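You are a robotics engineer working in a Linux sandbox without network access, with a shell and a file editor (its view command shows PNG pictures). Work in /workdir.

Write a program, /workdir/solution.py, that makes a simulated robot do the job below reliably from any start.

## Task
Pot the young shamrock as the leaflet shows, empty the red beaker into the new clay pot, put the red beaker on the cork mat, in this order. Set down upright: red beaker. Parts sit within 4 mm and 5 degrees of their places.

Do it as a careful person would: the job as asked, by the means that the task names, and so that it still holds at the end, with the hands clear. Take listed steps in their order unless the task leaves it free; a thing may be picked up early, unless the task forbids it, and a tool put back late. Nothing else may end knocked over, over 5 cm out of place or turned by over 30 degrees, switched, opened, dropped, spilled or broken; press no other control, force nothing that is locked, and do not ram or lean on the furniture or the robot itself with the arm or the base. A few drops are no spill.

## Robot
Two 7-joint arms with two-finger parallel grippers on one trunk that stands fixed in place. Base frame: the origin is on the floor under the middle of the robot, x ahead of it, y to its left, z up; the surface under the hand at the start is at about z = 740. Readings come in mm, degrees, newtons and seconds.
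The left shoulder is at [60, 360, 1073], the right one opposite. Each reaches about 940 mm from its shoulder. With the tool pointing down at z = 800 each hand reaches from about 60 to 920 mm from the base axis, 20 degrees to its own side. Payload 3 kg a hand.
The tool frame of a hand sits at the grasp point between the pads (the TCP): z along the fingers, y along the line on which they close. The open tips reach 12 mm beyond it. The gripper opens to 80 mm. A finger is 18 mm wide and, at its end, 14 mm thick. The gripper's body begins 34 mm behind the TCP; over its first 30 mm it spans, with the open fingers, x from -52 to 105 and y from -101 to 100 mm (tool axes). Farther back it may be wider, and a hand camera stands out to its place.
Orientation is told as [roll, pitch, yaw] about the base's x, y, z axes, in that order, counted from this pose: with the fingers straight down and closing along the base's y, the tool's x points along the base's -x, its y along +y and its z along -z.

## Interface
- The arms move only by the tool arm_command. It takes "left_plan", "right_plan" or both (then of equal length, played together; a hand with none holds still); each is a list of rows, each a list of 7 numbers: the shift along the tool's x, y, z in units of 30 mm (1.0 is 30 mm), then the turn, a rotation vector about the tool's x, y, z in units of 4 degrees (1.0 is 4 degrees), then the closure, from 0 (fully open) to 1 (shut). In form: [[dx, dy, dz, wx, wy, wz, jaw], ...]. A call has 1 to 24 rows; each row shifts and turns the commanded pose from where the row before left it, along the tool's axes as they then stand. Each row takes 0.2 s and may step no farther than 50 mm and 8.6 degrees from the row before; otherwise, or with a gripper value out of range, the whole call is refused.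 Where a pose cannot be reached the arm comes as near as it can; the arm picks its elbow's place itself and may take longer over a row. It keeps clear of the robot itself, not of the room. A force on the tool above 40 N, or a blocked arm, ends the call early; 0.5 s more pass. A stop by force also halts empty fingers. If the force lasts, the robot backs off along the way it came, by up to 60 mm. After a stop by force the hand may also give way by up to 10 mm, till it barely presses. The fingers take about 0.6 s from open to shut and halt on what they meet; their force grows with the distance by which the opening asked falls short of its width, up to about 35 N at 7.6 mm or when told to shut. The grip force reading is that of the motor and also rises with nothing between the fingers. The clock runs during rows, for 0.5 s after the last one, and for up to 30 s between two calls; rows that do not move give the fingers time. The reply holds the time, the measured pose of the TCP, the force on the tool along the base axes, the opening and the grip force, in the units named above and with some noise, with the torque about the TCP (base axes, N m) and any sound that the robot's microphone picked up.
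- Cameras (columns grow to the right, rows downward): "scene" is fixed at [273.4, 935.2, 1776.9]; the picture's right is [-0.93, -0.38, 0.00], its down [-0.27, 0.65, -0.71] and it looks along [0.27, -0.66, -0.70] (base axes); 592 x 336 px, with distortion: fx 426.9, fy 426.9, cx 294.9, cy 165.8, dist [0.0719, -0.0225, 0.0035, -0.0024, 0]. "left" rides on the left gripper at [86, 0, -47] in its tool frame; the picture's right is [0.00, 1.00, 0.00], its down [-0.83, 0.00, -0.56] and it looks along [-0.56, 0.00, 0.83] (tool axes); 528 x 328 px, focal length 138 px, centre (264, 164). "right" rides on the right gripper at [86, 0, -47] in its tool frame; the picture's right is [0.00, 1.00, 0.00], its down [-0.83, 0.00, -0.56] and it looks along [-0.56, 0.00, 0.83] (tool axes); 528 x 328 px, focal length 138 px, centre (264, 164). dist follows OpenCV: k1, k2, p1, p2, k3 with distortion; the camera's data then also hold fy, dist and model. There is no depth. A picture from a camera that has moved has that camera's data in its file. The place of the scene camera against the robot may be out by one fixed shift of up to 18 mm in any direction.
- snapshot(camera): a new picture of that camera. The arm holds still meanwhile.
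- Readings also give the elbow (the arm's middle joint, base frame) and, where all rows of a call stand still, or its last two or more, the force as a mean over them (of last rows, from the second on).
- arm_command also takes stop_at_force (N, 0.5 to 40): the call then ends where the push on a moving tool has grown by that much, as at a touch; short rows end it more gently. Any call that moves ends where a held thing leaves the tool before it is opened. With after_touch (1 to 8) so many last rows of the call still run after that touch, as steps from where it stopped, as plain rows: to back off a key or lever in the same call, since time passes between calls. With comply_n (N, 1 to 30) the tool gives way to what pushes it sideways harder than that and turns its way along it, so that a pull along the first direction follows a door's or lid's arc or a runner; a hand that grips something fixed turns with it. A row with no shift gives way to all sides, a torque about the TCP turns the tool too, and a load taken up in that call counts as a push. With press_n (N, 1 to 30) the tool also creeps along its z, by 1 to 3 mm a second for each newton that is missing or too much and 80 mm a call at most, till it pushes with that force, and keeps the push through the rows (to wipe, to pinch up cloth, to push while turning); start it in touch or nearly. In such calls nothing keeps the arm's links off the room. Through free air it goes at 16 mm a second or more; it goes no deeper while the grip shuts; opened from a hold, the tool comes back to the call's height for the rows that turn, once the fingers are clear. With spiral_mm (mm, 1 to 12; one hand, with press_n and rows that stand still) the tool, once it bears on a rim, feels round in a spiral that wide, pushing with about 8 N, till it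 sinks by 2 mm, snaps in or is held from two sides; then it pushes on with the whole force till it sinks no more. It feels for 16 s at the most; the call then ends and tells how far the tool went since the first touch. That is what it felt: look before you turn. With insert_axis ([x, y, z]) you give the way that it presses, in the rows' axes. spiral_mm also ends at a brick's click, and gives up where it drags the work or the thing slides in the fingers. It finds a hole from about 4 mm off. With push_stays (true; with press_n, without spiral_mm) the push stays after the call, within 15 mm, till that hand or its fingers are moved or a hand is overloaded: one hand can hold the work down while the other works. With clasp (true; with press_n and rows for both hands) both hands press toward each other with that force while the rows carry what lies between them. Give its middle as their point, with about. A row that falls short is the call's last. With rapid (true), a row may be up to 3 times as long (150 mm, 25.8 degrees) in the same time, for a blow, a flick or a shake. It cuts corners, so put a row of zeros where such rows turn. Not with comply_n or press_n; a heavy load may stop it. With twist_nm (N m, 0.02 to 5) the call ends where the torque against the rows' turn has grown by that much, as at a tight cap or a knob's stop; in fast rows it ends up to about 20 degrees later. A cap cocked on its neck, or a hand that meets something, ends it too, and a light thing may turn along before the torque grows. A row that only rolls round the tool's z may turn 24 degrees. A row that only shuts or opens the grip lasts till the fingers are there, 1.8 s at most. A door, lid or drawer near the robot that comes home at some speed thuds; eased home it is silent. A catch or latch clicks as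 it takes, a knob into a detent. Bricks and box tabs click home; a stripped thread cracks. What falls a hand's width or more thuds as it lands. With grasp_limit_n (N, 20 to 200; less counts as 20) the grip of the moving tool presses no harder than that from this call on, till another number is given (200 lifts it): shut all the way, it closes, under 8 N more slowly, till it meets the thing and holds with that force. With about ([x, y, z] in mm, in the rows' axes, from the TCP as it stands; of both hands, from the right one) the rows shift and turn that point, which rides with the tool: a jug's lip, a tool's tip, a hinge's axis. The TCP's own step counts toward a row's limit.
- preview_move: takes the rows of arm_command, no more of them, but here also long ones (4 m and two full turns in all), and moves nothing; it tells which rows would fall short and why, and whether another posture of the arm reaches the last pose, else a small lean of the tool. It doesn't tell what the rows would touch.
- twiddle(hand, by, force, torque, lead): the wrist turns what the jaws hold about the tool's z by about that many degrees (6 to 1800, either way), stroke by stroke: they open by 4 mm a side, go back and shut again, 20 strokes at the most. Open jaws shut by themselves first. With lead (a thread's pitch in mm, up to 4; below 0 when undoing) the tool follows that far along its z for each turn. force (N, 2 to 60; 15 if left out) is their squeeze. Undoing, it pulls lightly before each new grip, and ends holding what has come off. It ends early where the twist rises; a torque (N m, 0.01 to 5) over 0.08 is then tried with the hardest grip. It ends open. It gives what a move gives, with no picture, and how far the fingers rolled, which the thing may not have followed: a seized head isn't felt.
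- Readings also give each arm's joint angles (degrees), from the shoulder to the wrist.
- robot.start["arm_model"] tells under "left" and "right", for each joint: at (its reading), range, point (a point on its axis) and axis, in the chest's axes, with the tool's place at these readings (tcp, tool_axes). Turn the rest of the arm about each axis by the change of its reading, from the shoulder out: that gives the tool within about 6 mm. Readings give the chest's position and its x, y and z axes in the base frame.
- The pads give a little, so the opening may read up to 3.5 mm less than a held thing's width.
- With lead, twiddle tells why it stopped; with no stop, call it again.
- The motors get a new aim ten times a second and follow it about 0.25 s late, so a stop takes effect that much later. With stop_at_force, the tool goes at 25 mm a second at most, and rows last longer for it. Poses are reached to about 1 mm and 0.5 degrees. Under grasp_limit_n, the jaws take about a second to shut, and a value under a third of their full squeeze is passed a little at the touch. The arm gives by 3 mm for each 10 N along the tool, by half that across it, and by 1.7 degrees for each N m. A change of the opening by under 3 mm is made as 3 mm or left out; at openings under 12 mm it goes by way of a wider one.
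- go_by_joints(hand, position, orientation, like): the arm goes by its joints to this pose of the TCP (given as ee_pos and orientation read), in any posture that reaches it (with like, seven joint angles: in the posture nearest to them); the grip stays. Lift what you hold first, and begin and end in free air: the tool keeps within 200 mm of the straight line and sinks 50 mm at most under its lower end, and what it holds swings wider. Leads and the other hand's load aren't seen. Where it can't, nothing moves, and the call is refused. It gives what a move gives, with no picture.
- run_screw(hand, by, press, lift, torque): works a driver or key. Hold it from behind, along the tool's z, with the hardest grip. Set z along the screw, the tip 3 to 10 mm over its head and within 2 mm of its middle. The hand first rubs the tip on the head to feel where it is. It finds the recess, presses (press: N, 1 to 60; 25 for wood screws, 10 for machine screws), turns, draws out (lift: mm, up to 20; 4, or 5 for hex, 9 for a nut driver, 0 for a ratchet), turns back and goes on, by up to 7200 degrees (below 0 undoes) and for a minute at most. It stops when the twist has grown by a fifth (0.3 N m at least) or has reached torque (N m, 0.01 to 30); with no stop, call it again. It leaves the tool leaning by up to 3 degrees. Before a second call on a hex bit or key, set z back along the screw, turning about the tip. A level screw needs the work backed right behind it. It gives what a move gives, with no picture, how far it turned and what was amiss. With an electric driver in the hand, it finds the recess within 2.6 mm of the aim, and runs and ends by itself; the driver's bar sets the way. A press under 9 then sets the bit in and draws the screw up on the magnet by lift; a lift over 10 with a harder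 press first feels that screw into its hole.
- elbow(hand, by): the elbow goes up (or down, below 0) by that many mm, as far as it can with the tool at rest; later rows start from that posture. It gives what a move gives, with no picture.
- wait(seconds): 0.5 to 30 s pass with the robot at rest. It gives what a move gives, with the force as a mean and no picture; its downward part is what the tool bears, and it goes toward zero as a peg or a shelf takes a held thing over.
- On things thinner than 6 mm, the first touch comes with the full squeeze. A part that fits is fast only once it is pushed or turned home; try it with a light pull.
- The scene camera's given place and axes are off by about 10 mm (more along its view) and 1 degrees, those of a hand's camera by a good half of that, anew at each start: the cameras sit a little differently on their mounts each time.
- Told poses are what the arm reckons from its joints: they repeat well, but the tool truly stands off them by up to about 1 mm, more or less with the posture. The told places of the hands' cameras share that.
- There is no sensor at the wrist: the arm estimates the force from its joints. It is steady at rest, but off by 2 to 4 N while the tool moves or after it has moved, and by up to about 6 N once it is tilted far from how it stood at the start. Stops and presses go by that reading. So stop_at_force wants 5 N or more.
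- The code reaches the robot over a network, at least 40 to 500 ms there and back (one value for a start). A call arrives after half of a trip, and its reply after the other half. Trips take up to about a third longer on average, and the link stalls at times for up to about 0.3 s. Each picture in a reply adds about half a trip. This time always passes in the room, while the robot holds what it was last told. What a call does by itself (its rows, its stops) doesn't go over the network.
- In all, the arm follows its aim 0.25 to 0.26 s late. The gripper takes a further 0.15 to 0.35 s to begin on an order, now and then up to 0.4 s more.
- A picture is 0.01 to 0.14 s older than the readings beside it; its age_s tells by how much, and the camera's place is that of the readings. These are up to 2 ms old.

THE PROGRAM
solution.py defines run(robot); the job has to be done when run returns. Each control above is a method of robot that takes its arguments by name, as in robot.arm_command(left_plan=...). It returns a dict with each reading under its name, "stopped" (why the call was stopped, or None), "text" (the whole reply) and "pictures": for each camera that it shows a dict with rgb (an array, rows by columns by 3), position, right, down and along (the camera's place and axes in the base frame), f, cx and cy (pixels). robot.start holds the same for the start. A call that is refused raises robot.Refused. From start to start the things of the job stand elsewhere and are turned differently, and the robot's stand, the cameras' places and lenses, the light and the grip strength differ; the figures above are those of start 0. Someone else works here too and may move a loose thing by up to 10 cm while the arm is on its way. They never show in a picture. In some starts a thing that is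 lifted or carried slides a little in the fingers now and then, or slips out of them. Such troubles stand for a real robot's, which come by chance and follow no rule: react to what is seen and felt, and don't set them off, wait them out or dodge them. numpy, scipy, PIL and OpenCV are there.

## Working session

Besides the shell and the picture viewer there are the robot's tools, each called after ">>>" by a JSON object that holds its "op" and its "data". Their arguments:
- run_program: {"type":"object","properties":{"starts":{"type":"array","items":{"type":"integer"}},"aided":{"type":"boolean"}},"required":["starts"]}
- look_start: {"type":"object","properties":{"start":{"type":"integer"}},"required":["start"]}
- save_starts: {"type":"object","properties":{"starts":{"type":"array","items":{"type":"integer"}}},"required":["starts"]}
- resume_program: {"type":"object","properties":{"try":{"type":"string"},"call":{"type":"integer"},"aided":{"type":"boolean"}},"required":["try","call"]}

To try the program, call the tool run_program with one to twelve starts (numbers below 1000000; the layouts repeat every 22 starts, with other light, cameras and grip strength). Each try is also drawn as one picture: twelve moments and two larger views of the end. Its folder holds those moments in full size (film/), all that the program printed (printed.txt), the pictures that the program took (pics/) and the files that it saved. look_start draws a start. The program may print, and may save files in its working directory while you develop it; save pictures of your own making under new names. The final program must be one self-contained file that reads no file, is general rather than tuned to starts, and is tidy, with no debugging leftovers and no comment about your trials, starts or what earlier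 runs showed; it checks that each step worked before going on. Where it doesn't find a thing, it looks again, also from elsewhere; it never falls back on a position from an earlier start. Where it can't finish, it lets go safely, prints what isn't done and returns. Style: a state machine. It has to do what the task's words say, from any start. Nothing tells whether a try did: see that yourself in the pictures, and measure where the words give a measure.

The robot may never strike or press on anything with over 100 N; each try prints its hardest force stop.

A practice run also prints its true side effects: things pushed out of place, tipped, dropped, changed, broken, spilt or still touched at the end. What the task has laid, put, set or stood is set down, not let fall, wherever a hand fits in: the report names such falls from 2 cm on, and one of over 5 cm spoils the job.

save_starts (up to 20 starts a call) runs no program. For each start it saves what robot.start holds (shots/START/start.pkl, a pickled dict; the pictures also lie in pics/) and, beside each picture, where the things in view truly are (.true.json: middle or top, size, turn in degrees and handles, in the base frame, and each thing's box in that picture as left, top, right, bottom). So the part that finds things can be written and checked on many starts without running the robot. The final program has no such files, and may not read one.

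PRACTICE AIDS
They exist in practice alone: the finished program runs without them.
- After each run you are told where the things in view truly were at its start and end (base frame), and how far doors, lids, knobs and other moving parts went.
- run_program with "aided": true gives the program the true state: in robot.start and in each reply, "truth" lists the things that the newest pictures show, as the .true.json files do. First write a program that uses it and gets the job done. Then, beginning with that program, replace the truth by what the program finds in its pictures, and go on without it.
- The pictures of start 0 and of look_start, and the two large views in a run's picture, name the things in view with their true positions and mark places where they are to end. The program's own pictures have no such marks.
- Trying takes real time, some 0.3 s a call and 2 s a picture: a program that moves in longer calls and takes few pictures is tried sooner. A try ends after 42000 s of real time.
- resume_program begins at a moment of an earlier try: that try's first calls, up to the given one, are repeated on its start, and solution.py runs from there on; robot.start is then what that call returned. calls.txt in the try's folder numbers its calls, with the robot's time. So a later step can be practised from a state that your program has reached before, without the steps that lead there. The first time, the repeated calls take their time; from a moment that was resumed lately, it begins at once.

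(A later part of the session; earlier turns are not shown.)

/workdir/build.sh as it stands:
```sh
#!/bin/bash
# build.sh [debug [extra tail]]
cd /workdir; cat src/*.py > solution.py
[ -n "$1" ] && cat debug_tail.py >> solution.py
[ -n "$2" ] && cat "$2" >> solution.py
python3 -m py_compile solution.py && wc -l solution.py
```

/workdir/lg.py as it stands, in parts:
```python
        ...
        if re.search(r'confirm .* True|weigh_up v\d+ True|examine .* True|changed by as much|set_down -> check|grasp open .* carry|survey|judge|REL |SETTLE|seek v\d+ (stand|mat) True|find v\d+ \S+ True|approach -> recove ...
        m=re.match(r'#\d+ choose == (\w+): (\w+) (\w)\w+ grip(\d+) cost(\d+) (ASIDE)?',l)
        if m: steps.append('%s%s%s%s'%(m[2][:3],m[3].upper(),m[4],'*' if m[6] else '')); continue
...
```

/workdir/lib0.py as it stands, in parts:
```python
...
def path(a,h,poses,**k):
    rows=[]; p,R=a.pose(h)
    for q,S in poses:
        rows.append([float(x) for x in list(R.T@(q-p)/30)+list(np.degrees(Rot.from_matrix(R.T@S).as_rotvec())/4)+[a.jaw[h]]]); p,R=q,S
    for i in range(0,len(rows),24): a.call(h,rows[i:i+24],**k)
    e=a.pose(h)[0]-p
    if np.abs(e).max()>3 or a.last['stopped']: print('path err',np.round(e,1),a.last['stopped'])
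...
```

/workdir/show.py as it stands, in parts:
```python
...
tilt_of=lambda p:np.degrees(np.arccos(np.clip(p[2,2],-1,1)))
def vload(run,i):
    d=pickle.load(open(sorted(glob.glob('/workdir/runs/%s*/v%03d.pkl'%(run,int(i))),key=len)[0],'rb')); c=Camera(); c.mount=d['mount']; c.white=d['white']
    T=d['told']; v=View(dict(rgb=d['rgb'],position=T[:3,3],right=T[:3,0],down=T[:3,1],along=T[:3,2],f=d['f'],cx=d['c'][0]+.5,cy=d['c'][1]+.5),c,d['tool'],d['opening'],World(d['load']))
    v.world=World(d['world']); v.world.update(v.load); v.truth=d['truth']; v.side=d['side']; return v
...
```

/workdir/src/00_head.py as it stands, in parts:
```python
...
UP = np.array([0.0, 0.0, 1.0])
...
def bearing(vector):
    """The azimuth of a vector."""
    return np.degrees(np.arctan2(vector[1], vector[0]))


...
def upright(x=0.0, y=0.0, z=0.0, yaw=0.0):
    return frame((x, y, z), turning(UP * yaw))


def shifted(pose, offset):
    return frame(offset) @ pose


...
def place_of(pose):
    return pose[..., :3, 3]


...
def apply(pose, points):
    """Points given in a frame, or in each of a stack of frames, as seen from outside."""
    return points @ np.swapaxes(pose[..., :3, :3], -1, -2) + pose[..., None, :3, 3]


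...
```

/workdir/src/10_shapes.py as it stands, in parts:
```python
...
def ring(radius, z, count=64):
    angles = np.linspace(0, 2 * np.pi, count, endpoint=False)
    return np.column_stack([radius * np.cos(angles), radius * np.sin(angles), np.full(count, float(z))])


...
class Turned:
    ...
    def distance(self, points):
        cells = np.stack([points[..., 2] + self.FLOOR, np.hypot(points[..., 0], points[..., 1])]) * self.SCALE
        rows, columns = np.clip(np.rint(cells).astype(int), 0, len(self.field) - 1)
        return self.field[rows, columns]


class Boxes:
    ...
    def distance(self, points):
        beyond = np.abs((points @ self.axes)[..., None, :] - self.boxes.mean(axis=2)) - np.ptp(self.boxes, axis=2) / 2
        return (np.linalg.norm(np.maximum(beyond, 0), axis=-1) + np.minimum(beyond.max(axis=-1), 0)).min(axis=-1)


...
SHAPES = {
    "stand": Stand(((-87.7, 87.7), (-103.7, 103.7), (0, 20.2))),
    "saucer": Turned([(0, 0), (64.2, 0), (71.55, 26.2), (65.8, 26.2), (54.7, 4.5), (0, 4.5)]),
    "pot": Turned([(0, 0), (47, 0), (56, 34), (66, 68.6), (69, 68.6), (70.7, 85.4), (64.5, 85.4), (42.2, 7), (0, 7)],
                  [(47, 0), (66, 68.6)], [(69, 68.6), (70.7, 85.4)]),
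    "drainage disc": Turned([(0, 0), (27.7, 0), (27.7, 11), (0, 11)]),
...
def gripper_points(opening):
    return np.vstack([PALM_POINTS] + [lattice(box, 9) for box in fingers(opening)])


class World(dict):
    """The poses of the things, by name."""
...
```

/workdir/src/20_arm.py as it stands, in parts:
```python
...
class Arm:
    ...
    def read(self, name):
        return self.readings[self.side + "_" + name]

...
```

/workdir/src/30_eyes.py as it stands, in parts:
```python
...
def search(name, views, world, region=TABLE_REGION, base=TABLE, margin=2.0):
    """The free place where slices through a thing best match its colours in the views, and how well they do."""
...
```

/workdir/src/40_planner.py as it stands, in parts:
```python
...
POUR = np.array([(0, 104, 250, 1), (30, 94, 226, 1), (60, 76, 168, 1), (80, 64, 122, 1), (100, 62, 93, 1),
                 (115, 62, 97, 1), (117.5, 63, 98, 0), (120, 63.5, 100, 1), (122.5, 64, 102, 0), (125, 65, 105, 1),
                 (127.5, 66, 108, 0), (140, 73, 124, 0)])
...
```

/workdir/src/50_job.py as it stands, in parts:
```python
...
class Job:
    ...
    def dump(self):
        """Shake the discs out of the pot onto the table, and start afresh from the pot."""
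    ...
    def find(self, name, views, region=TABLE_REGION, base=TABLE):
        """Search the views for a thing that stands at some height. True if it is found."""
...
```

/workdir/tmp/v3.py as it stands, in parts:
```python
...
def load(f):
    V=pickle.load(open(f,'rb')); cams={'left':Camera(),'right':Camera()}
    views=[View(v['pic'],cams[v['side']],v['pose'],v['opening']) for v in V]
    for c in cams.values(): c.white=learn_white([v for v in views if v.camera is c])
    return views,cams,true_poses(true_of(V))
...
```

```bash
cd /workdir; cat > /tmp/ev.py <<'E'
import sys,numpy as np
# per line: start sx sy yaw | label x y yaw | saucer | pot | plant | beaker | mat [| disc]
for l in sys.stdin:
    v=[float(x) for x in l.replace('|',' ').split()]
    if not v: continue
    s=np.array(v[1:3]); a=np.radians(v[3]); y=np.array([-np.sin(a),np.cos(a)]); seat=s+16*y; P=np.reshape(v[7:],(-1,2))
    d=lambda p,q:'%.1f'%np.linalg.norm(np.subtract(p,q))
    print(int(v[0]),'label',d(v[4:6],s-87.5*y),'%+d'%(v[6]-v[3]),'saucer',d(P[0],seat),'pot',d(P[1],seat),'plant',d(P[2],seat),'(to pot',d(P[2],P[1])+')','beaker',d(P[3],P[4]),*['disc '+d(p,seat) for p in P[5:]])
E
python3 /tmp/ev.py <<'E'
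1004 766 -48 -84 679 -58 -84 783 -46 783 -48 782 -44 643 -395 642 -393
1005 786 -98 -110 703 -69 -109 801 -104 801 -104 800 -101 651 -376 651 -374
1006 788 -122 -96 701 -112 -97 804 -124 803 -123 803 -124 736 -460 736 -460
1007 769 -22 -91 681 -21 -91 785 -23 785 -24 785 -22 728 -316 729 -318
1008 814 -247 -133 750 -187 -132 826 -259 826 -259 825 -259 606 -373 605 -371 824 -260
1009 766 30 -2 763 -57 -2 767 45 767 45 768 45 779 -385 777 -384
1010 732 43 131 798 100 131 719 32 719 33 720 33 610 -316 608 -316
1011 764 -71 -89 676 -73 -89 779 -71 781 -70 780 -72 599 -358 597 -356
1012 799 -61 -123 726 -13 -123 812 -70 813 -70 812 -70 658 -388 658 -388
1013 790 -70 -97 704 -58 -97 807 -73 807 -73 810 -74 654 -359 652 -360
1014 787 32 7 798 -55 7 786 46 785 47 786 49 648 -247 647 -246 787 47
1015 741 20 -89 654 19 -89 755 21 756 20 758 21 622 -264 625 -265
E
cat runs/131_start*/printed.txt; ls runs/131_start1013/pics | wc -l;  ls runs/131_start1013/pics | tail -4; head -3 runs/131_start1013/calls.txt; cat runs/131_start1013/pics/$(ls runs/131_start1013/pics | grep json | tail -1) | head -c 600
```

```text
1004 label 0.9 +0 saucer 1.1 pot 2.0 plant 2.3 (to pot 4.1) beaker 2.2
1005 label 1.2 +1 saucer 0.5 pot 0.5 plant 2.7 (to pot 3.2) beaker 2.0
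1006 label 0.9 -1 saucer 0.3 pot 1.1 plant 1.0 (to pot 1.0) beaker 0.0
1007 label 0.7 +0 saucer 0.7 pot 1.7 plant 0.3 (to pot 2.0) beaker 2.2
1008 label 0.3 +1 saucer 1.1 pot 1.1 plant 1.3 (to pot 1.0) beaker 2.2 disc 2.7
1009 label 0.4 +0 saucer 1.1 pot 1.1 plant 1.7 (to pot 1.0) beaker 2.2
1010 label 0.4 +0 saucer 1.1 pot 1.0 plant 0.5 (to pot 1.0) beaker 2.0
1011 label 0.7 +0 saucer 1.0 pot 1.2 plant 1.3 (to pot 2.2) beaker 2.8
1012 label 0.5 +0 saucer 0.5 pot 0.6 plant 0.5 (to pot 1.0) beaker 0.0
1013 label 1.6 +0 saucer 1.5 pot 1.5 plant 4.6 (to pot 3.2) beaker 2.2
1014 label 0.4 +0 saucer 2.1 pot 0.9 plant 1.5 (to pot 2.2) beaker 1.4 disc 2.1
1015 label 0.7 +0 saucer 2.1 pot 1.0 plant 1.2 (to pot 2.2) beaker 3.2
218
397_right.json
397_right.png
411_right.json
411_right.png
1 1.0 s arm_command
2 2.9 s go_by_joints
3 4.9 s arm_command
{"position": [652.9, -359.0, 1075.9], "right": [-0.9847, -0.1746, -0.0012], "down": [-0.1737, 0.9788, 0.1078], "along": [-0.0176, 0.1064, -0.9942], "f": 138.4, "cx": 264.0, "cy": 164.0, "age_s": 0.032}
```

```bash
cd /workdir
./build.sh debug; cat sm.sh
```

```text
1925 solution.py
#!/bin/bash
# sm.sh RUN : condensed summary
for d in runs/$1_start*; do echo "== $d"; 
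grep -E "choose" $d/log.txt | sed -E 's/.*== ([a-z]{3})[a-z ]*: ([a-z]{3})[a-z ]* (l|r)[a-z]* grip([0-9]+) cost([0-9]+) (A?).*/\1:\2\6/' | sed -E 's/^([a-z]{3}):\1/\1/' | tr '\n' ' '; echo
grep -E "NUDGE|DABS [2-9]|MOVED|->.*(recover|divert)|False|END|Error|left the tool|heard|REFUSED|FAILED" $d/log.txt | grep -vE "MOVED (drainage|coir) disc .* -(1[0-9]|2[0-9]|3[0-9])\.\] yaw" | sed -E 's/TRUEMISS //g; s/ tilt0//g; s/ e\([^)]*\)//g' | cut -c1-${2:-175}
done
```

>>> {"op": "run_program", "data": {"starts": [1013,1014,1004,1005], "aided": true}}

```text
start 1013: the program ran to its end; ended at 708 s after 366 calls; force stops 0; side effects: none; picture: runs/132_start1013/film.png
truly, at the start (base frame, mm): wooden pot stand middle [815.0, -55.0, 750.0], turned -97.0 degrees; yellow name label middle [632.0, -222.0, 769.0], turned -104.0 degrees; glazed saucer middle [592.0, 110.0, 753.0], turned 177.0 degrees; new clay pot middle [826.0, 201.0, 783.0], turned -81.0 degrees; drainage disc middle [592.0, 292.0, 746.0], turned -47.0 degrees; coir disc middle [780.0, 340.0, 747.0], turned 86.0 degrees; young shamrock middle [804.0, -223.0, 763.0], turned 8.0 degrees; red beaker middle [842.0, -348.0, 810.0], turned -130.0 degrees; cork mat top [652.0, -360.0, 745.0], turned 30.0 degrees; third young leaf tuft middle [779.0, -219.0, 838.0], turned to 0.0 degrees (shut -45.0, open 60.0); fourth young leaf tuft middle [791.0, -246.0, 836.0], turned to 0.0 degrees (shut -45.0, open 60.0); fifth young leaf tuft middle [823.0, -243.0, 834.0], turned to 0.0 degrees (shut -45.0, open 60.0); second young leaf tuft middle [800.0, -196.0, 834.0], turned to 0.0 degrees (shut -45.0, open 60.0); cork mat middle [652.0, -360.0, 743.0], turned 30.0 degrees
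truly, at the end (base frame, mm): wooden pot stand middle [791.0, -71.0, 750.0], turned -98.0 degrees; yellow name label middle [704.0, -59.0, 769.0], turned -97.0 degrees; glazed saucer middle [808.0, -75.0, 759.0], turned 157.0 degrees; new clay pot middle [808.0, -75.0, 795.0], turned -93.0 degrees; young shamrock middle [810.0, -76.0, 807.0], turned 19.0 degrees; red beaker middle [653.0, -360.0, 816.0], turned 108.0 degrees; cork mat top [652.0, -360.0, 745.0], turned 30.0 degrees
truly, parts that move: third young leaf tuft turns from -45 (shut) to 60 (open) degrees: 0 at the start, -0.8 to 0 on the way, -0.2 at the end; fourth young leaf tuft turns from -45 (shut) to 60 (open) degrees: 0 at the start, -12.6 to 0 on the way, -0.2 at the end; fifth young leaf tuft turns from -45 (shut) to 60 (open) degrees: 0 at the start, -0.2 to 0 on the way, -0.2 at the end; second young leaf tuft turns from -45 (shut) to 60 (open) degrees: 0 at the start, -21.1 to 0 on the way, -0.6 at the end; first young leaf tuft turns from -45 (shut) to 60 (open) degrees: 0 at the start, -0.7 to 0 on the way, -0.7 at the end
drainage disc: 8 mm off its place

start 1014: the program ran to its end; ended at 660 s after 342 calls; force stops 0; side effects: none; picture: runs/132_start1014/film.png
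truly, at the start (base frame, mm): wooden pot stand middle [787.0, 32.0, 750.0], turned 7.0 degrees; yellow name label middle [623.0, -75.0, 769.0], turned -109.0 degrees; glazed saucer middle [629.0, 288.0, 753.0], turned 36.0 degrees; new clay pot middle [857.0, 389.0, 783.0], turned 113.0 degrees; drainage disc middle [569.0, 468.0, 746.0], turned 135.0 degrees; coir disc middle [691.0, 504.0, 747.0], turned -70.0 degrees; young shamrock middle [805.0, -151.0, 763.0], turned 12.0 degrees; red beaker middle [783.0, -391.0, 810.0], turned 35.0 degrees; cork mat top [647.0, -246.0, 745.0], turned -43.0 degrees; third young leaf tuft middle [780.0, -150.0, 838.0], turned to 0.0 degrees (shut -45.0, open 60.0); fourth young leaf tuft middle [794.0, -176.0, 836.0], turned to 0.0 degrees (shut -45.0, open 60.0); second young leaf tuft middle [799.0, -124.0, 834.0], turned to 0.0 degrees (shut -45.0, open 60.0); fifth young leaf tuft middle [825.0, -170.0, 834.0], turned to 0.0 degrees (shut -45.0, open 60.0); cork mat middle [647.0, -246.0, 743.0], turned -43.0 degrees; little label block middle [623.0, -75.0, 750.0], turned -109.0 degrees; first young leaf tuft middle [831.0, -138.0, 830.0], turned to 0.0 degrees (shut -45.0, open 60.0)
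truly, at the end (base frame, mm): wooden pot stand middle [787.0, 32.0, 750.0], turned 7.0 degrees; yellow name label middle [797.0, -55.0, 769.0], turned 7.0 degrees; glazed saucer middle [785.0, 47.0, 759.0], turned 35.0 degrees; new clay pot middle [786.0, 46.0, 795.0], turned 90.0 degrees; coir disc middle [783.0, 48.0, 777.0], turned -103.0 degrees; young shamrock middle [786.0, 47.0, 807.0], turned 22.0 degrees; red beaker middle [648.0, -247.0, 816.0], turned 85.0 degrees; cork mat top [647.0, -246.0, 745.0], turned -43.0 degrees
truly, parts that move: third young leaf tuft turns from -45 (shut) to 60 (open) degrees: 0 at the start, -0.1 to 0 on the way, -0 at the end; fourth young leaf tuft turns from -45 (shut) to 60 (open) degrees: 0 at the start, -11.6 to 0 on the way, -0.6 at the end; second young leaf tuft turns from -45 (shut) to 60 (open) degrees: 0 at the start, -21.4 to 0 on the way, -0.7 at the end; fifth young leaf tuft turns from -45 (shut) to 60 (open) degrees: 0 at the start, 0 to 0 on the way, 0 at the end; first young leaf tuft turns from -45 (shut) to 60 (open) degrees: 0 at the start, 0 to 0 on the way, 0 at the end

start 1004: the program ran to its end; ended at 1076 s after 484 calls; force stops 0; side effects: none; picture: runs/132_start1004/film.png
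truly, at the start (base frame, mm): wooden pot stand middle [766.0, -48.0, 750.0], turned -84.0 degrees; yellow name label middle [688.0, -228.0, 769.0], turned -119.0 degrees; glazed saucer middle [612.0, 168.0, 753.0], turned -167.0 degrees; new clay pot middle [809.0, 149.0, 783.0], turned -88.0 degrees; drainage disc middle [611.0, 332.0, 746.0], turned 127.0 degrees; coir disc middle [836.0, 313.0, 747.0], turned 22.0 degrees; young shamrock middle [822.0, -199.0, 763.0], turned 78.0 degrees; red beaker middle [800.0, -322.0, 810.0], turned 32.0 degrees; cork mat top [642.0, -393.0, 745.0], turned -178.0 degrees
truly, at the end (base frame, mm): wooden pot stand middle [766.0, -48.0, 750.0], turned -84.0 degrees; yellow name label middle [679.0, -57.0, 769.0], turned -84.0 degrees; glazed saucer middle [782.0, -47.0, 759.0], turned -176.0 degrees; new clay pot middle [782.0, -45.0, 795.0], turned -112.0 degrees; young shamrock middle [782.0, -45.0, 807.0], turned 77.0 degrees; red beaker middle [643.0, -394.0, 816.0], turned 23.0 degrees; cork mat top [642.0, -393.0, 745.0], turned -178.0 degrees; cork mat middle [642.0, -393.0, 743.0], turned -178.0 degrees
truly, parts that move: first young leaf tuft turns from -45 (shut) to 60 (open) degrees: 0 at the start, -1.2 to 0 on the way, -0.7 at the end; second young leaf tuft turns from -45 (shut) to 60 (open) degrees: 0 at the start, -21.4 to 0 on the way, -0.6 at the end; fifth young leaf tuft turns from -45 (shut) to 60 (open) degrees: 0 at the start, -29.4 to 0 on the way, -0.5 at the end; third young leaf tuft turns from -45 (shut) to 60 (open) degrees: 0 at the start, -0.1 to 0.1 on the way, 0 at the end; fourth young leaf tuft turns from -45 (shut) to 60 (open) degrees: 0 at the start, -11.8 to 0 on the way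, -0.3 at the end

start 1005: the program ran to its end; ended at 683 s after 314 calls; force stops 0; side effects: none; picture: runs/132_start1005/film.png
truly, at the start (base frame, mm): wooden pot stand middle [812.0, -82.0, 750.0], turned -110.0 degrees; yellow name label middle [609.0, -144.0, 769.0], turned -70.0 degrees; glazed saucer middle [604.0, 166.0, 753.0], turned 111.0 degrees; new clay pot middle [829.0, 148.0, 783.0], turned -73.0 degrees; drainage disc middle [755.0, 321.0, 746.0], turned 152.0 degrees; coir disc middle [630.0, 384.0, 747.0], turned 109.0 degrees; young shamrock middle [803.0, -316.0, 763.0], turned 89.0 degrees; red beaker middle [762.0, -401.0, 810.0], turned 75.0 degrees; cork mat top [651.0, -374.0, 745.0], turned -86.0 degrees; second young leaf tuft middle [775.0, -316.0, 834.0], turned to 0.0 degrees (shut -45.0, open 60.0); third young leaf tuft middle [795.0, -341.0, 838.0], turned to 0.0 degrees (shut -45.0, open 60.0); first young leaf tuft middle [795.0, -288.0, 830.0], turned to 0.0 degrees (shut -45.0, open 60.0); fourth young leaf tuft middle [824.0, -333.0, 836.0], turned to 0.0 degrees (shut -45.0, open 60.0); cork mat middle [651.0, -374.0, 743.0], turned -86.0 degrees; fifth young leaf tuft middle [826.0, -301.0, 834.0], turned to 0.0 degrees (shut -45.0, open 60.0)
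truly, at the end (base frame, mm): wooden pot stand middle [786.0, -98.0, 750.0], turned -110.0 degrees; yellow name label middle [704.0, -68.0, 769.0], turned -110.0 degrees; glazed saucer middle [800.0, -105.0, 759.0], turned 93.0 degrees; new clay pot middle [800.0, -104.0, 795.0], turned -77.0 degrees; young shamrock middle [801.0, -102.0, 807.0], turned 141.0 degrees; red beaker middle [650.0, -374.0, 816.0], turned 65.0 degrees; cork mat top [651.0, -374.0, 745.0], turned -86.0 degrees
truly, parts that move: second young leaf tuft turns from -45 (shut) to 60 (open) degrees: 0 at the start, -17.8 to 0 on the way, -0.6 at the end; third young leaf tuft turns from -45 (shut) to 60 (open) degrees: 0 at the start, 0 to 0 on the way, -0 at the end; first young leaf tuft turns from -45 (shut) to 60 (open) degrees: 0 at the start, -6.2 to 0 on the way, -0.6 at the end; fourth young leaf tuft turns from -45 (shut) to 60 (open) degrees: 0 at the start, -0.5 to 0 on the way, -0.5 at the end; fifth young leaf tuft turns from -45 (shut) to 60 (open) degrees: 0 at the start, -28.3 to 0 on the way, -0.5 at the end
```

```bash
cd /workdir; for s in 1013 1014 1004 1005; do echo "== $s"; grep -E "choose|SEEN|NUDGE|POUR|STOP|REL |INSPECT|MOVED (sham|pot|stand)" runs/132_start$s/log.txt | grep -v "changed by as much" | sed -E 's/^ *[0-9.]+ #//; s/TRUEMISS //g; s/choose == //; s/ disc//g; s/ tilt0//g; s/ yaw -?[0-9]+$//; s/\([0-9]+s cpu\)//; s/ e\([^)]*\)//g' | cut -c1-130; done
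```

```text
== 1013
26 saucer: stand right grip21 cost4 ASIDE [790. -70. 740.] 
42 REL stan g21 o52.5 t0 0.9 -1.6 0.9 > 0.9 -1.6 -0.1
44 saucer: saucer right grip1 cost6  
65 REL sauc g1 o6.0 t1 0.2 -3.3 -2.1 > 1.6 -3.5 -15.1
67 SEEN saucer 2.3 seen (1.6,1.7) (1.6,1.4) z746
67 saucer: PRESS 
79 SEEN saucer 2.2 seen (1.5,1.7) (1.6,1.4) z746
79 pot: pot left grip1 cost3  
99 REL pot g1 o6.0 t0 -1.4 -1.1 0.8 > -1.4 -1.1 0.8
104 SEEN pot 0.6 seen (1.2,0.5) (0.6,1.3) z752
104 drainage: drainage right grip2 cost10  
122    STOP arm_command stopped in row 6 (right hand): the held thing left the tool; the commanded pose is now the
127 SEEN drainage 7.5 seen (7.8,1.1) (7.7,1.2) z759
127 NO TRANSFER 
127 SEEN drainage 7.5 seen (7.8,1.1) (7.7,1.2) z759
127 coir: coir left grip1 cost5 ASIDE [560. 160. 740.] 
146 REL coir g1 o53.1 t0 -0.9 -0.5 1.0 > -0.9 -0.5 1.0
148 coir: coir right grip5 cost7  
169 REL coir g5 o53.1 t9 0.8 0.1 0.0 > 0.8 0.1 -20.0
174 SEEN coir 1.2 seen (1.9,0.5) (1.7,0.4) z771
174 shamrock: shamrock right grip2 cost5  
194 REL sham g2 o33.9 t2 0.8 -0.3 1.0 > 0.8 -0.3 0.0
196 SEEN shamrock 2.3 seen (0.3,-2.4) (0.0,-1.9) z784
196 shamrock: shamrock right grip2 cost5  
216 REL sham g2 o34.2 t1 -1.1 -0.6 0.0 > -1.2 0.4 0.0
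218 SEEN shamrock 1.5 seen (-0.6,-1.1) (-1.2,-0.0) z784
218 label: label left grip0 cost5  
238 REL labe g0 o56.1 t0 0.0 0.0 0.3 > 0.0 0.0 0.3
240 SEEN label 0.7 seen (-0.4,-0.5) (0.2,-0.3) z747
240 soil: beaker right grip0 cost14  
267 POUR (230, -60, 65) az -108 plant-rel 229 (-1.2,-0.0) z784
275    MOVED shamrock [807.0, -72.0, 807.0] [2. 2. 0.] yaw -2.0 tilt 0 arm_command tcp [ -21. -122.  106.] -> [-114.  -31.  111.]
279 POURED (-3.5,1.7) z784 (0.7,0.3) z771 (1.6,1.4) z752
282 POUR (50, 60, 30) az 74 plant-rel 53 (-3.5,1.7) z784
303 POURED (2.3,3.5) z784 (0.6,1.3) z771 (1.6,1.4) z752
313 REL beak g0 o52.2 t4 4.6 -0.6 4.1 > 8.8 2.2 -2.9
318 SEEN beaker 8.1  (0.8,-8.6) z746
318 beaker: beaker right grip0 cost3  
351 REL beak g0 o53.1 t0 -0.6 0.8 1.1 > -0.6 0.8 1.1
356 SEEN beaker 1.8  (0.9,-0.5) z746
== 1014
26 saucer: saucer left grip1 cost7  
39    STOP arm_command stopped in row 6 (left hand): the held thing left the tool; the commanded pose is now the 
51 inspect v20 INSPECT saucer True s1.00/571 
51 saucer: saucer left grip1 cost6  
69 REL sauc g1 o6.4 t1 0.6 -0.6 -1.1 > 0.4 -1.6 -13.1
71 SEEN saucer 0.6 seen (-0.4,-0.4) (-0.2,-0.9) z746
71 pot: pot left grip0 cost2  
87 REL pot g0 o7.7 t0 -1.4 0.4 0.8 > -1.4 0.4 0.8
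89 SEEN pot 0.8 seen (-0.8,-0.7) (0.7,-2.0) z752
89 drainage: drainage left grip1 cost8  
106 REL drai g1 o52.6 t9 -0.7 -0.0 -2.5 > -0.7 -0.0 -25.5
111 SEEN drainage 0.4 seen (-0.2,-0.8) (0.8,-1.0) z759
111 coir: coir left grip1 cost6  
131 REL coir g1 o52.8 t9 -0.1 -0.6 -1.0 > -0.8 0.0 -12.0
136 SEEN coir 2.5 seen (0.8,-2.3) (1.7,-2.1) z771
136 coir: label left grip3 cost12  
159 NUDGE coir (1.7,-2.1) z771 > (-2.0,0.4) z771 way 4.0 az 144 divert (0.7,-2.0) z752
170 REL labe g3 o55.0 t2 -1.6 -0.4 0.3 > -1.6 -0.4 0.3
174 SEEN coir 2.2 seen (-2.5,0.0) (-2.0,0.4) z771
174 coir: label left grip5 cost12  
198 NUDGE coir (-2.0,0.4) z771 > (-1.0,0.2) z771 way 4.0 az 8 divert (0.7,-2.0) z752
206 REL labe g5 o55.0 t1 -0.1 0.7 0.3 > -0.1 0.7 0.3
210 SEEN coir 1.6 seen (-2.2,0.1) (-1.0,0.2) z771
210 shamrock: shamrock right grip2 cost5  
229 REL sham g2 o34.3 t1 -1.3 -0.6 2.0 > -0.3 -0.5 0.0
231 SEEN shamrock 1.3 seen (-0.9,-1.1) (-0.2,-0.9) z784
231 label: label right grip0 cost9  
256 REL labe g0 o56.1 t0 -0.5 0.9 0.3 > -0.5 0.9 0.3
258 SEEN label 0.5 seen (-0.5,0.0) (-0.7,-0.1) z747
258 soil: beaker right grip0 cost10  
281 POUR (260, -60, 65) az -79 plant-rel 259 (-0.2,-0.9) z784
293 POURED (0.8,-1.0) z784 (-2.1,-0.6) z771 (0.7,-2.0) z752
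296 POUR (70, 90, 30) az 92 plant-rel 70 (0.8,-1.0) z784
317 POURED (0.8,-1.0) z784 (-2.0,0.4) z771 (0.7,-2.0) z752
327 REL beak g0 o53.7 t0 -0.0 0.1 1.1 > -0.0 0.1 1.1
332 SEEN beaker 1.5  (1.4,-0.0) z746
== 1004
26 saucer: saucer right grip1 cost6  
45 REL sauc g1 o6.6 t0 -0.4 -0.7 -0.1 > -0.2 -2.1 -15.1
47 SEEN saucer 0.3 seen (0.2,0.2) (0.7,0.0) z746
47 pot: pot left grip0 cost2  
50    MOVED pot [809.0, 149.0, 783.0] [76. 28.  0.] yaw -2.0 tilt 0 arm_command tcp [-379.  331.  337.] -> [-74.   0.  82.]
65 inspect v23 INSPECT pot True s0.79/574 
65 pot: pot left grip1 cost2  
81 REL pot g1 o6.3 t0 -3.2 -0.9 0.8 > -3.2 -0.9 0.8
83 SEEN pot 0.8 seen (-0.7,0.1) (-1.3,0.2) z752
83 drainage: drainage left grip8 cost11  
95    STOP arm_command stopped in row 10 (left hand): the held thing left the tool; the commanded pose is now the
112 inspect v38 INSPECT drainage True s0.71/209 
112 drainage: drainage left grip7 cost10  
133 inspect v45 INSPECT drainage True s0.71/210 
133 drainage: drainage right grip6 cost10  
164 inspect v53 INSPECT drainage True s0.66/164 
164 drainage: drainage left grip9 cost11  
184 REL drai g9 o54.2 t14 3.8 1.4 0.5 > 1.4 -0.4 -35.5
189 SEEN drainage 2.9 seen (-3.1,-1.1) (-3.6,-2.5) z759
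189 drainage: label right grip7 cost10  
211 NUDGE drainage (-3.6,-2.5) z759 > (-1.4,-0.8) z759 way 3.5 az 29 divert (-1.3,0.2) z752
220 REL labe g7 o54.9 t0 0.2 -0.1 0.3 > 0.2 -0.1 0.3
224 SEEN drainage 1.6 seen (-1.8,-0.3) (-1.4,-0.8) z759
224 coir: coir left grip9 cost9  
243 REL coir g9 o53.5 t9 -1.3 0.6 1.0 > -0.4 0.2 -24.0
248 SEEN coir 0.8 seen (-0.8,-0.0) (-0.4,-0.9) z771
248 shamrock: beaker right grip0 cost6 ASIDE [680. 200. 740.] 
281 REL beak g0 o52.8 t0 1.4 0.4 0.1 > 1.4 0.4 0.1
286 shamrock: shamrock right grip2 cost4  
306 REL sham g2 o34.3 t2 -0.3 -0.0 0.0 > 0.2 0.9 0.0
308 SEEN shamrock 2.6 seen (-0.9,-2.8) (-0.6,-2.9) z784
308 shamrock: shamrock left grip0 cost3  
329 REL sham g0 o37.1 t0 -1.3 1.2 1.0 > -0.4 0.2 0.0
334 SEEN shamrock 1.7 seen (-1.9,-0.9) (-1.4,-0.8) z784
334 label: label right grip3 cost7  
354 REL labe g3 o54.9 t1 -0.3 0.5 0.3 > -1.3 0.4 0.3
356 SEEN label 0.5 seen (-0.5,0.1) (-0.1,0.0) z747
356 soil: beaker left grip0 cost8  
381 POUR (10, 60, 65) az 88 plant-rel 11 (-1.4,-0.8) z784
393 POURED (-1.3,0.2) z784 (-0.4,-0.9) z771 (-1.3,0.2) z752
396 POUR (200, -60, 30) az -84 plant-rel 199 (-1.3,0.2) z784
417 POURED (-1.3,0.2) z784 (-0.4,-0.9) z771 (-1.3,0.2) z752
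427 REL beak g0 o52.8 t4 3.6 -0.2 2.1 > -0.9 -0.5 0.1
432 beaker: beaker right grip0 cost5  
466 REL beak g0 o52.5 t1 1.2 -0.9 3.1 > 1.7 -0.0 1.1
471 SEEN beaker 1.6  (-1.0,1.0) z746
== 1005
26 saucer: stand right grip21 cost4 ASIDE [786. -98. 740.] 
42 REL stan g21 o52.4 t0 0.2 -0.6 0.9 > 0.2 -0.6 -0.1
44 saucer: saucer right grip1 cost6  
63 REL sauc g1 o6.2 t0 0.2 -1.6 -0.1 > 1.6 -1.8 -15.1
65 SEEN saucer 1.9 seen (1.9,0.1) (1.8,-0.5) z746
65 pot: pot left grip1 cost3  
83 REL pot g1 o7.6 t0 0.3 -0.2 0.8 > 0.3 -0.2 0.8
88 SEEN pot 1.1 seen (1.2,-0.9) (0.8,-0.8) z752
88 drainage: drainage left grip1 cost6 ASIDE [580. 140. 740.] 
105 REL drai g1 o53.6 t0 0.0 0.0 0.5 > 0.0 0.0 0.5
107 drainage: drainage right grip1 cost6  
126 REL drai g1 o53.4 t9 0.7 0.3 -0.5 > 0.7 0.3 -29.5
131 SEEN drainage 1.4 seen (0.1,-1.5) (0.3,-2.1) z759
131 coir: coir left grip1 cost5 ASIDE [560. 160. 740.] 
150 REL coir g1 o53.4 t0 0.0 0.0 1.0 > 0.0 0.0 1.0
152 coir: coir right grip1 cost6  
171 REL coir g1 o53.4 t9 0.9 0.1 1.0 > -0.0 -0.1 -16.0
176 SEEN coir 1.7 seen (-1.2,-0.1) (-0.4,-0.2) z771
176 shamrock: shamrock right grip0 cost4  
198 REL sham g0 o36.8 t0 -1.0 0.2 0.0 > -0.1 -0.3 0.0
200 SEEN shamrock 1.1 seen (0.7,-1.3) (-0.1,-1.1) z784
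200 label: label left grip0 cost6  
223 REL labe g0 o55.9 t0 -0.3 0.3 0.3 > -0.3 0.3 0.3
225 SEEN label 0.6 seen (-0.5,-0.2) (-0.1,0.2) z747
225 soil: beaker right grip0 cost7  
250 POUR (130, -60, 65) az -90 plant-rel 129 (-0.1,-1.1) z784
262 POURED (-0.4,-0.2) z784 (-1.4,-0.5) z771 (0.8,-0.8) z752
265 POUR (280, 60, 30) az 62 plant-rel 281 (-0.4,-0.2) z784
286 POURED (-0.4,-0.2) z784 (-1.7,0.4) z771 (0.8,-0.8) z752
296 REL beak g0 o54.1 t1 0.9 -0.0 1.1 > -0.5 0.3 1.1
301 SEEN beaker 1.3  (-0.1,-1.0) z746
```

```bash
cd /workdir && cat > /tmp/ps.py <<'E'
import re,glob,sys,numpy as np
R=[]
for f in sorted(glob.glob('runs/*/log.txt')):
    n=int(f.split('/')[1][:3])
    if n<int(sys.argv[1]): continue
    L=open(f).read().split('\n'); cur=None; k=0; yaw=0
    for l in L:
        m=re.search(r'SEEN .* yaw (-?\d+)$',l)
        if m: yaw=float(m[1])
        m=re.search(r'POUR \((\d+), (-?\d+), (\d+)\) az (-?\d+) plant-rel (\d+) e\((.*?)\) e\((.*?)\) TRUEMISS \((.*?),(.*?)\)',l)
        if m: cur=m
        m=re.search(r'POURED TRUEMISS \((.*?),(.*?)\)',l)
        if m and cur:
            k+=1; d=np.array([float(m[1])-float(cur[8]),float(m[2])-float(cur[9])]); a=np.radians(float(cur[4])-yaw); r=-np.array([np.cos(a),np.sin(a)])
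            R.append((np.linalg.norm(d),f.split('/')[1],k,cur[1],cur[2],cur[3],'az',cur[4],'away %.1f across %.1f'%(d@r,r[0]*d[1]-r[1]*d[0]),'end %.1f'%np.hypot(float(m[1]),float(m[2])),'beak',cur[7])); cur=None
print(len(R),np.percentile([r[0] for r in R],[50,75,90,95]).round(1))
for r in sorted(R)[::-1][:14]: print('%.1f'%r[0],*r[1:])
E
python3 /tmp/ps.py 105; grep -E "#(2[4-9][0-9]|30[0-9]) " runs/132_start1013/log.txt | grep -E "weigh|confirm" | sed -E 's/^ *[0-9.]+ #//' | cut -c1-110
```

```text
130 [0.  1.  1.4 2.3]
6.7 109_start317 2 280 -90 65 az -121 away 6.7 across 0.5 end 6.2 beak -0.2,-0.7,1.1
6.1 132_start1013 2 50 60 30 az 74 away 5.5 across 2.6 end 4.2 beak -2.9,1.0,-3.1 t0/4
5.0 109_start313 2 290 60 30 az 73 away -1.4 across 4.8 end 7.3 beak -2.4,0.3,-8.5 t0/1
4.2 113_start327 3 350 60 65 az 94 away 4.1 across 0.8 end 4.0 beak -1.5,-0.5,-1.5 t0/4
3.1 125_start350 2 280 60 65 az 82 away 0.6 across 3.1 end 4.8 beak -0.3,-1.2,0.2
2.9 132_start1013 1 230 -60 65 az -108 away 2.6 across -1.3 end 3.9 beak -0.6,0.8,-0.1 t0/3
2.3 119_start327 2 190 -60 30 az -66 away 2.3 across 0.1 end 1.2 beak -0.4,-1.1,-0.6 t1/3
2.3 111_start321 2 200 60 30 az 61 away -0.0 across 2.3 end 2.2 beak 0.1,0.6,-0.0
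2.0 113_start327 21 200 -60 48 az -58 away 1.7 across -1.0 end 2.1 beak 0.5,-1.2,0.5 t0/1
1.4 120_start335 1 120 -60 65 az -96 away 1.1 across -0.9 end 1.4 beak 0.5,-0.1,-0.5
1.4 124_start342 2 60 60 48 az 58 away -1.4 across 0.3 end 1.3 beak 0.4,0.1,-0.8
1.4 109_start318 1 120 -60 65 az -97 away 1.1 across -0.9 end 2.2 beak 0.1,0.4,1.2 t0/1
1.4 121_start337 2 30 60 30 az 84 away 0.9 across 1.1 end 1.1 beak -2.0,0.8,-3.0 t0/4
1.4 125_start344 1 0 60 65 az 83 away 0.9 across 1.1 end 0.7 beak 0.0,-1.5,0.4
240 confirm v70 stand True s1.00/167 e(0.3,0.2,0.1 y0) 
244 confirm v71 beaker True s0.85/144 e(-0.7,0.7,-0.1) 
246 confirm v72 beaker True s0.87/162 e(-1.3,0.4,-0.1) 
248 confirm v73 beaker True s0.84/187 e(-1.2,0.5,-0.1) 
250 confirm v74 beaker True s0.87/219 e(-1.3,0.3,-0.1) 
252 confirm v75 beaker True s0.88/250 e(-1.4,0.1,-0.1) 
254 confirm v76 beaker True s0.88/250 e(-1.2,0.0,-0.1) 
256 confirm v77 beaker True s0.87/250 e(-1.4,0.1,-0.1) 
258 confirm v78 beaker True s0.79/151 e(-1.4,1.0,-0.1) 
262 weigh_up v79 True o53.7 priore(-0.6,0.1,-0.7 t0/2) s1.00/21 e(-0.6,0.1,-0.7 t0/2) 
266 weigh_up v80 True o53.4 priore(-0.8,1.0,-0.4 t0/2) s1.00/21 e(-0.8,1.0,-0.4 t0/2) 
270 weigh_up v81 True o53.4 priore(-0.0,1.6,0.3 t100/100) s0.98/21 e(-0.0,1.6,0.3 t100/100) 
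272 weigh_up v82 True o53.4 priore(-0.4,1.4,0.5 t115/116) s0.46/21 e(-0.4,1.4,0.5 t115/116) 
274 weigh_up v83 True o53.4 priore(-1.8,0.2,0.2 t117/119) s0.71/21 e(-1.8,0.2,0.2 t117/119) 
279 weigh_up v84 True o52.8 priore(-1.8,2.4,-5.2 t0/4) s1.00/21 e(-1.8,2.4,-3.1 t0/4) 
281 weigh_up v85 True o52.8 priore(-2.8,1.7,-3.1 t0/4) s1.00/21 e(-2.8,1.7,-3.1 t0/4) 
285 weigh_up v86 True o52.8 priore(-2.8,2.5,0.5 t100/102) s0.91/21 e(-2.8,2.5,0.5 t100/102) 
287 weigh_up v87 True o52.8 priore(-3.5,2.5,1.0 t115/117) s0.75/21 e(-3.5,2.5,1.0 t115/117) 
289 weigh_up v88 True o52.8 priore(-2.1,4.1,2.0 t118/120) s0.82/21 e(-2.1,4.1,2.0 t118/120) 
291 weigh_up v89 True o52.5 priore(-2.9,7.1,3.9 t120/122) s0.65/21 e(-3.0,3.9,2.1 t120/122) 
293 weigh_up v90 True o52.5 priore(-1.5,4.4,2.6 t123/125) s0.71/21 e(-1.5,4.4,2.6 t123/125) 
295 weigh_up v91 True o52.5 priore(-3.7,4.1,3.3 t125/126) s0.92/21 e(-3.7,4.1,3.3 t125/126) 
297 weigh_up v92 True o52.5 priore(-1.6,4.6,3.1 t127/129) s0.98/21 e(-1.6,4.6,3.1 t127/129) 
303 weigh_up v93 True o52.5 priore(-3.4,1.7,-4.6 t0/4) s1.00/21 e(-3.4,1.7,-4.6 t0/4) 
305 weigh_up v94 True o52.2 priore(-3.2,3.1,-9.1 t0/4) s1.00/21 e(-3.2,3.1,-3.7 t0/4) 
```

```bash
cd /workdir && cat > /tmp/pc.py <<'E'
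import sys; sys.path.insert(0,'/workdir')
from show import *
import re
def go(r):
    L=open(glob.glob('/workdir/runs/%s/log.txt'%r)[0]).read().split('\n'); on=False; vs=[]
    for l in L:
        if ' POUR (' in l: on=True; print('  ',l[l.find('POUR'):][:40])
        m=re.search(r'weigh_up v(\d+)',l)
        if on and m:
            v=vload(r,m[1]); T=v.truth; B=v.load['beaker']; t=T['beaker']; e=np.array(t['centre'])-apply(B,UP[None]*70)[0]
            Bt=shifted(B,e); P=upright(*T['shamrock']['centre'][:2],784,T['shamrock']['yaw']); W=World({'shamrock':P})
            rim=apply(Bt,ring(29.4,139.7)); lip=rim[rim[:,2].argmin()]-(*T['pot']['centre'][:2],751.5)
            print('   v%s tilt %.0f plant %s y%d pot %s  err(tool) %s  lip r%.0f z%.0f rel%.0f  gap beaker %.0f hand %.0f'%(m[1],tilt_of(B),np.array(T['shamrock']['centre'][:2],int),T['shamrock']['yaw'],np.array(T['pot']['centre'][:2],int),np.round(e@v.tool[:3,:3]).astype(int),np.hypot(*lip[:2]),lip[2],(bearing(lip)-T['shamrock']['yaw'])%360,W.distance(apply(Bt,SHAPES['beaker'].skin),table=False).min(),W.distance(apply(v.tool,gripper_points(53)),table=False).min()))
        if 'POURED' in l: on=False
for r in sys.argv[1:]: print(r); go(r)
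E
python3 /tmp/pc.py 132_start1013 125_start350; python3 show.py cols=3 k=1 132_start1013 87: 89: 91: 125_start350 $(grep -A6 "POUR (280" runs/125_start350/log.txt | grep -o "weigh_up v[0-9]*" | sed -n '2p;4p;6p' | sed 's/weigh_up v//; s/$/:/')
```

```text
132_start1013
   POUR (230, -60, 65) az -108 plant-rel 22
   v81 tilt 100 plant [807 -72] y23 pot [808 -75]  err(tool) [-1  0  2]  lip r62 z93 rel165  gap beaker 11 hand 12
   v82 tilt 115 plant [807 -72] y23 pot [808 -75]  err(tool) [0 0 2]  lip r62 z95 rel166  gap beaker 7 hand 7
   v83 tilt 117 plant [807 -72] y23 pot [808 -75]  err(tool) [0 1 2]  lip r63 z97 rel233  gap beaker 10 hand 8
   v84 tilt 0 plant [809 -70] y21 pot [808 -75]  err(tool) [5 0 3]  lip r158 z254 rel166  gap beaker 60 hand 55
   POUR (50, 60, 30) az 74 plant-rel 53 e(1
   v86 tilt 100 plant [809 -70] y21 pot [808 -75]  err(tool) [ 3 -1  2]  lip r59 z92 rel78  gap beaker 4 hand 15
   v87 tilt 115 plant [809 -71] y21 pot [808 -75]  err(tool) [ 3 -2  3]  lip r59 z95 rel79  gap beaker 0 hand 12
   v88 tilt 118 plant [809 -73] y19 pot [808 -75]  err(tool) [ 3 -1  3]  lip r62 z96 rel50  gap beaker 5 hand 9
   v89 tilt 120 plant [809 -75] y18 pot [808 -75]  err(tool) [ 8 -1  2]  lip r56 z96 rel83  gap beaker -1 hand 12
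   v90 tilt 123 plant [809 -75] y18 pot [808 -75]  err(tool) [ 4 -1  3]  lip r61 z99 rel52  gap beaker 3 hand 11
   v91 tilt 125 plant [809 -75] y18 pot [808 -75]  err(tool) [ 5 -1  3]  lip r61 z103 rel82  gap beaker 3 hand 15
   v92 tilt 127 plant [809 -76] y19 pot [808 -75]  err(tool) [ 5 -1  3]  lip r63 z105 rel51  gap beaker 4 hand 12
   v93 tilt 0 plant [810 -76] y19 pot [808 -75]  err(tool) [5 0 3]  lip r152 z294 rel71  gap beaker 60 hand 60
125_start350
   POUR (120, -60, 65) az -80 plant-rel 120
   v126 tilt 100 plant [722  35] y160 pot [720  31]  err(tool) [ 0  0 -1]  lip r64 z94 rel55  gap beaker 16 hand 16
   v127 tilt 115 plant [722  35] y160 pot [720  31]  err(tool) [ 0  0 -1]  lip r64 z96 rel54  gap beaker 11 hand 12
   v128 tilt 117 plant [722  35] y160 pot [720  31]  err(tool) [-1  1 -1]  lip r65 z99 rel119  gap beaker 10 hand 14
   v129 tilt 0 plant [722  35] y160 pot [720  31]  err(tool) [-1  2  0]  lip r109 z249 rel66  gap beaker 60 hand 60
   POUR (280, 60, 65) az 82 plant-rel 282 e
   v142 tilt 100 plant [722  35] y160 pot [720  31]  err(tool) [ 3 -1  0]  lip r60 z93 rel348  gap beaker 5 hand 19
   v143 tilt 115 plant [723  35] y160 pot [720  31]  err(tool) [ 0 -1  0]  lip r62 z97 rel347  gap beaker 5 hand 17
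   v144 tilt 117 plant [724  35] y159 pot [720  31]  err(tool) [-1 -1  1]  lip r62 z98 rel282  gap beaker 1 hand 14
   v145 tilt 120 plant [724  35] y159 pot [720  31]  err(tool) [-1 -1  1]  lip r65 z100 rel348  gap beaker 7 hand 19
   v146 tilt 122 plant [725  34] y157 pot [720  31]  err(tool) [-1  0  0]  lip r64 z102 rel284  gap beaker 3 hand 13
   v147 tilt 126 plant [725  34] y157 pot [720  31]  err(tool) [-1  0  1]  lip r68 z105 rel349  gap beaker 10 hand 19
   v148 tilt 128 plant [725  34] y157 pot [720  31]  err(tool) [ 0 -1  0]  lip r65 z109 rel285  gap beaker 4 hand 15
   v149 tilt 0 plant [725  34] y157 pot [720  31]  err(tool) [ 1 -1  0]  lip r150 z290 rel356  gap beaker 60 hand 60
```

View /workdir/tmp/a.png

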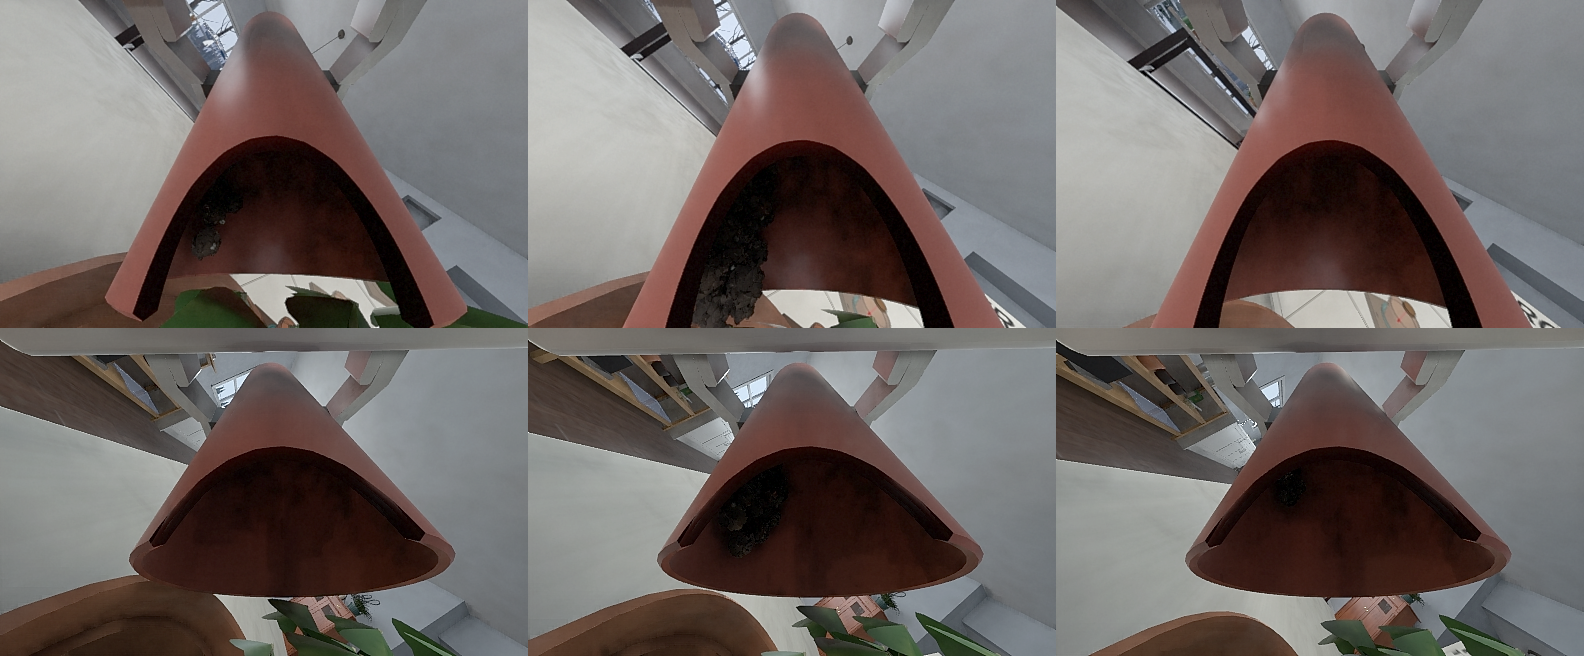

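```bash
cd /workdir && cat > /tmp/bk0.py <<'E'
import sys,re; sys.path.insert(0,'/workdir')
from show import *
# collect beaker-in-hand views
out=[]
for f in sorted(glob.glob('/workdir/runs/*/log.txt')):
    r=f.split('/')[3]
    if int(r[:3])<113: continue
    for m in re.finditer(r'weigh_up v(\d+) True .* s[\d.]+/21 ',open(f).read()):
        p='/workdir/runs/%s/v%03d.pkl'%(r,int(m[1]))
        try: d=pickle.load(open(p,'rb'))
        except Exception: continue
        t=d['truth']['beaker']; B=d['load']['beaker']; c=(np.array(t['centre'])-place_of(d['tool']))@d['tool'][:3,:3]
        out.append((r,int(m[1]),c,t['tilt'],tilt_of(B)))
pickle.dump(out,open('/workdir/tmp/bk.pkl','wb')); print(len(out),len({o[0] for o in out}))
C=np.array([o[2] for o in out]); print(np.percentile(C,[0,1,5,25,50,75,95,99,100],axis=0).round(1))
up=[o for o in out if o[4]<1]; print(np.bincount([o[3] for o in up]))
for r in sorted({o[0] for o in out}):
    c=np.array([o[2] for o in out if o[0]==r]); 
    if np.abs(c-(12,0,2.8)).max()>3.5: print(r,len(c),'x',c[:,0].min().round(),c[:,0].max().round(),'z',c[:,2].min().round(),c[:,2].max().round(),'tilt',max(o[3] for o in up if o[0]==r))
E
python3 /tmp/bk0.py
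```

```text
501 30
[[ 7.7 -1.6 -0.3]
 [10.6 -1.1  0.1]
 [11.1 -0.8  0.4]
 [11.8 -0.3  1.1]
 [12.2  0.   1.6]
 [13.   0.3  2.2]
 [16.1  0.8  3.4]
 [21.8  1.3  4. ]
 [26.5  2.   4.4]]
[154  32  24   9  13   0   1   1]
119_start327 35 x 11.0 22.0 z -0.0 3.0 tilt 4
120_start334 20 x 11.0 16.0 z 1.0 3.0 tilt 7
121_start337 18 x 11.0 22.0 z 2.0 4.0 tilt 4
121_start338 18 x 10.0 17.0 z 2.0 4.0 tilt 2
125_start344 24 x 8.0 19.0 z 1.0 3.0 tilt 4
125_start350 22 x 11.0 16.0 z -0.0 3.0 tilt 4
132_start1004 20 x 11.0 18.0 z 2.0 4.0 tilt 4
132_start1013 18 x 11.0 27.0 z 1.0 4.0 tilt 4
```

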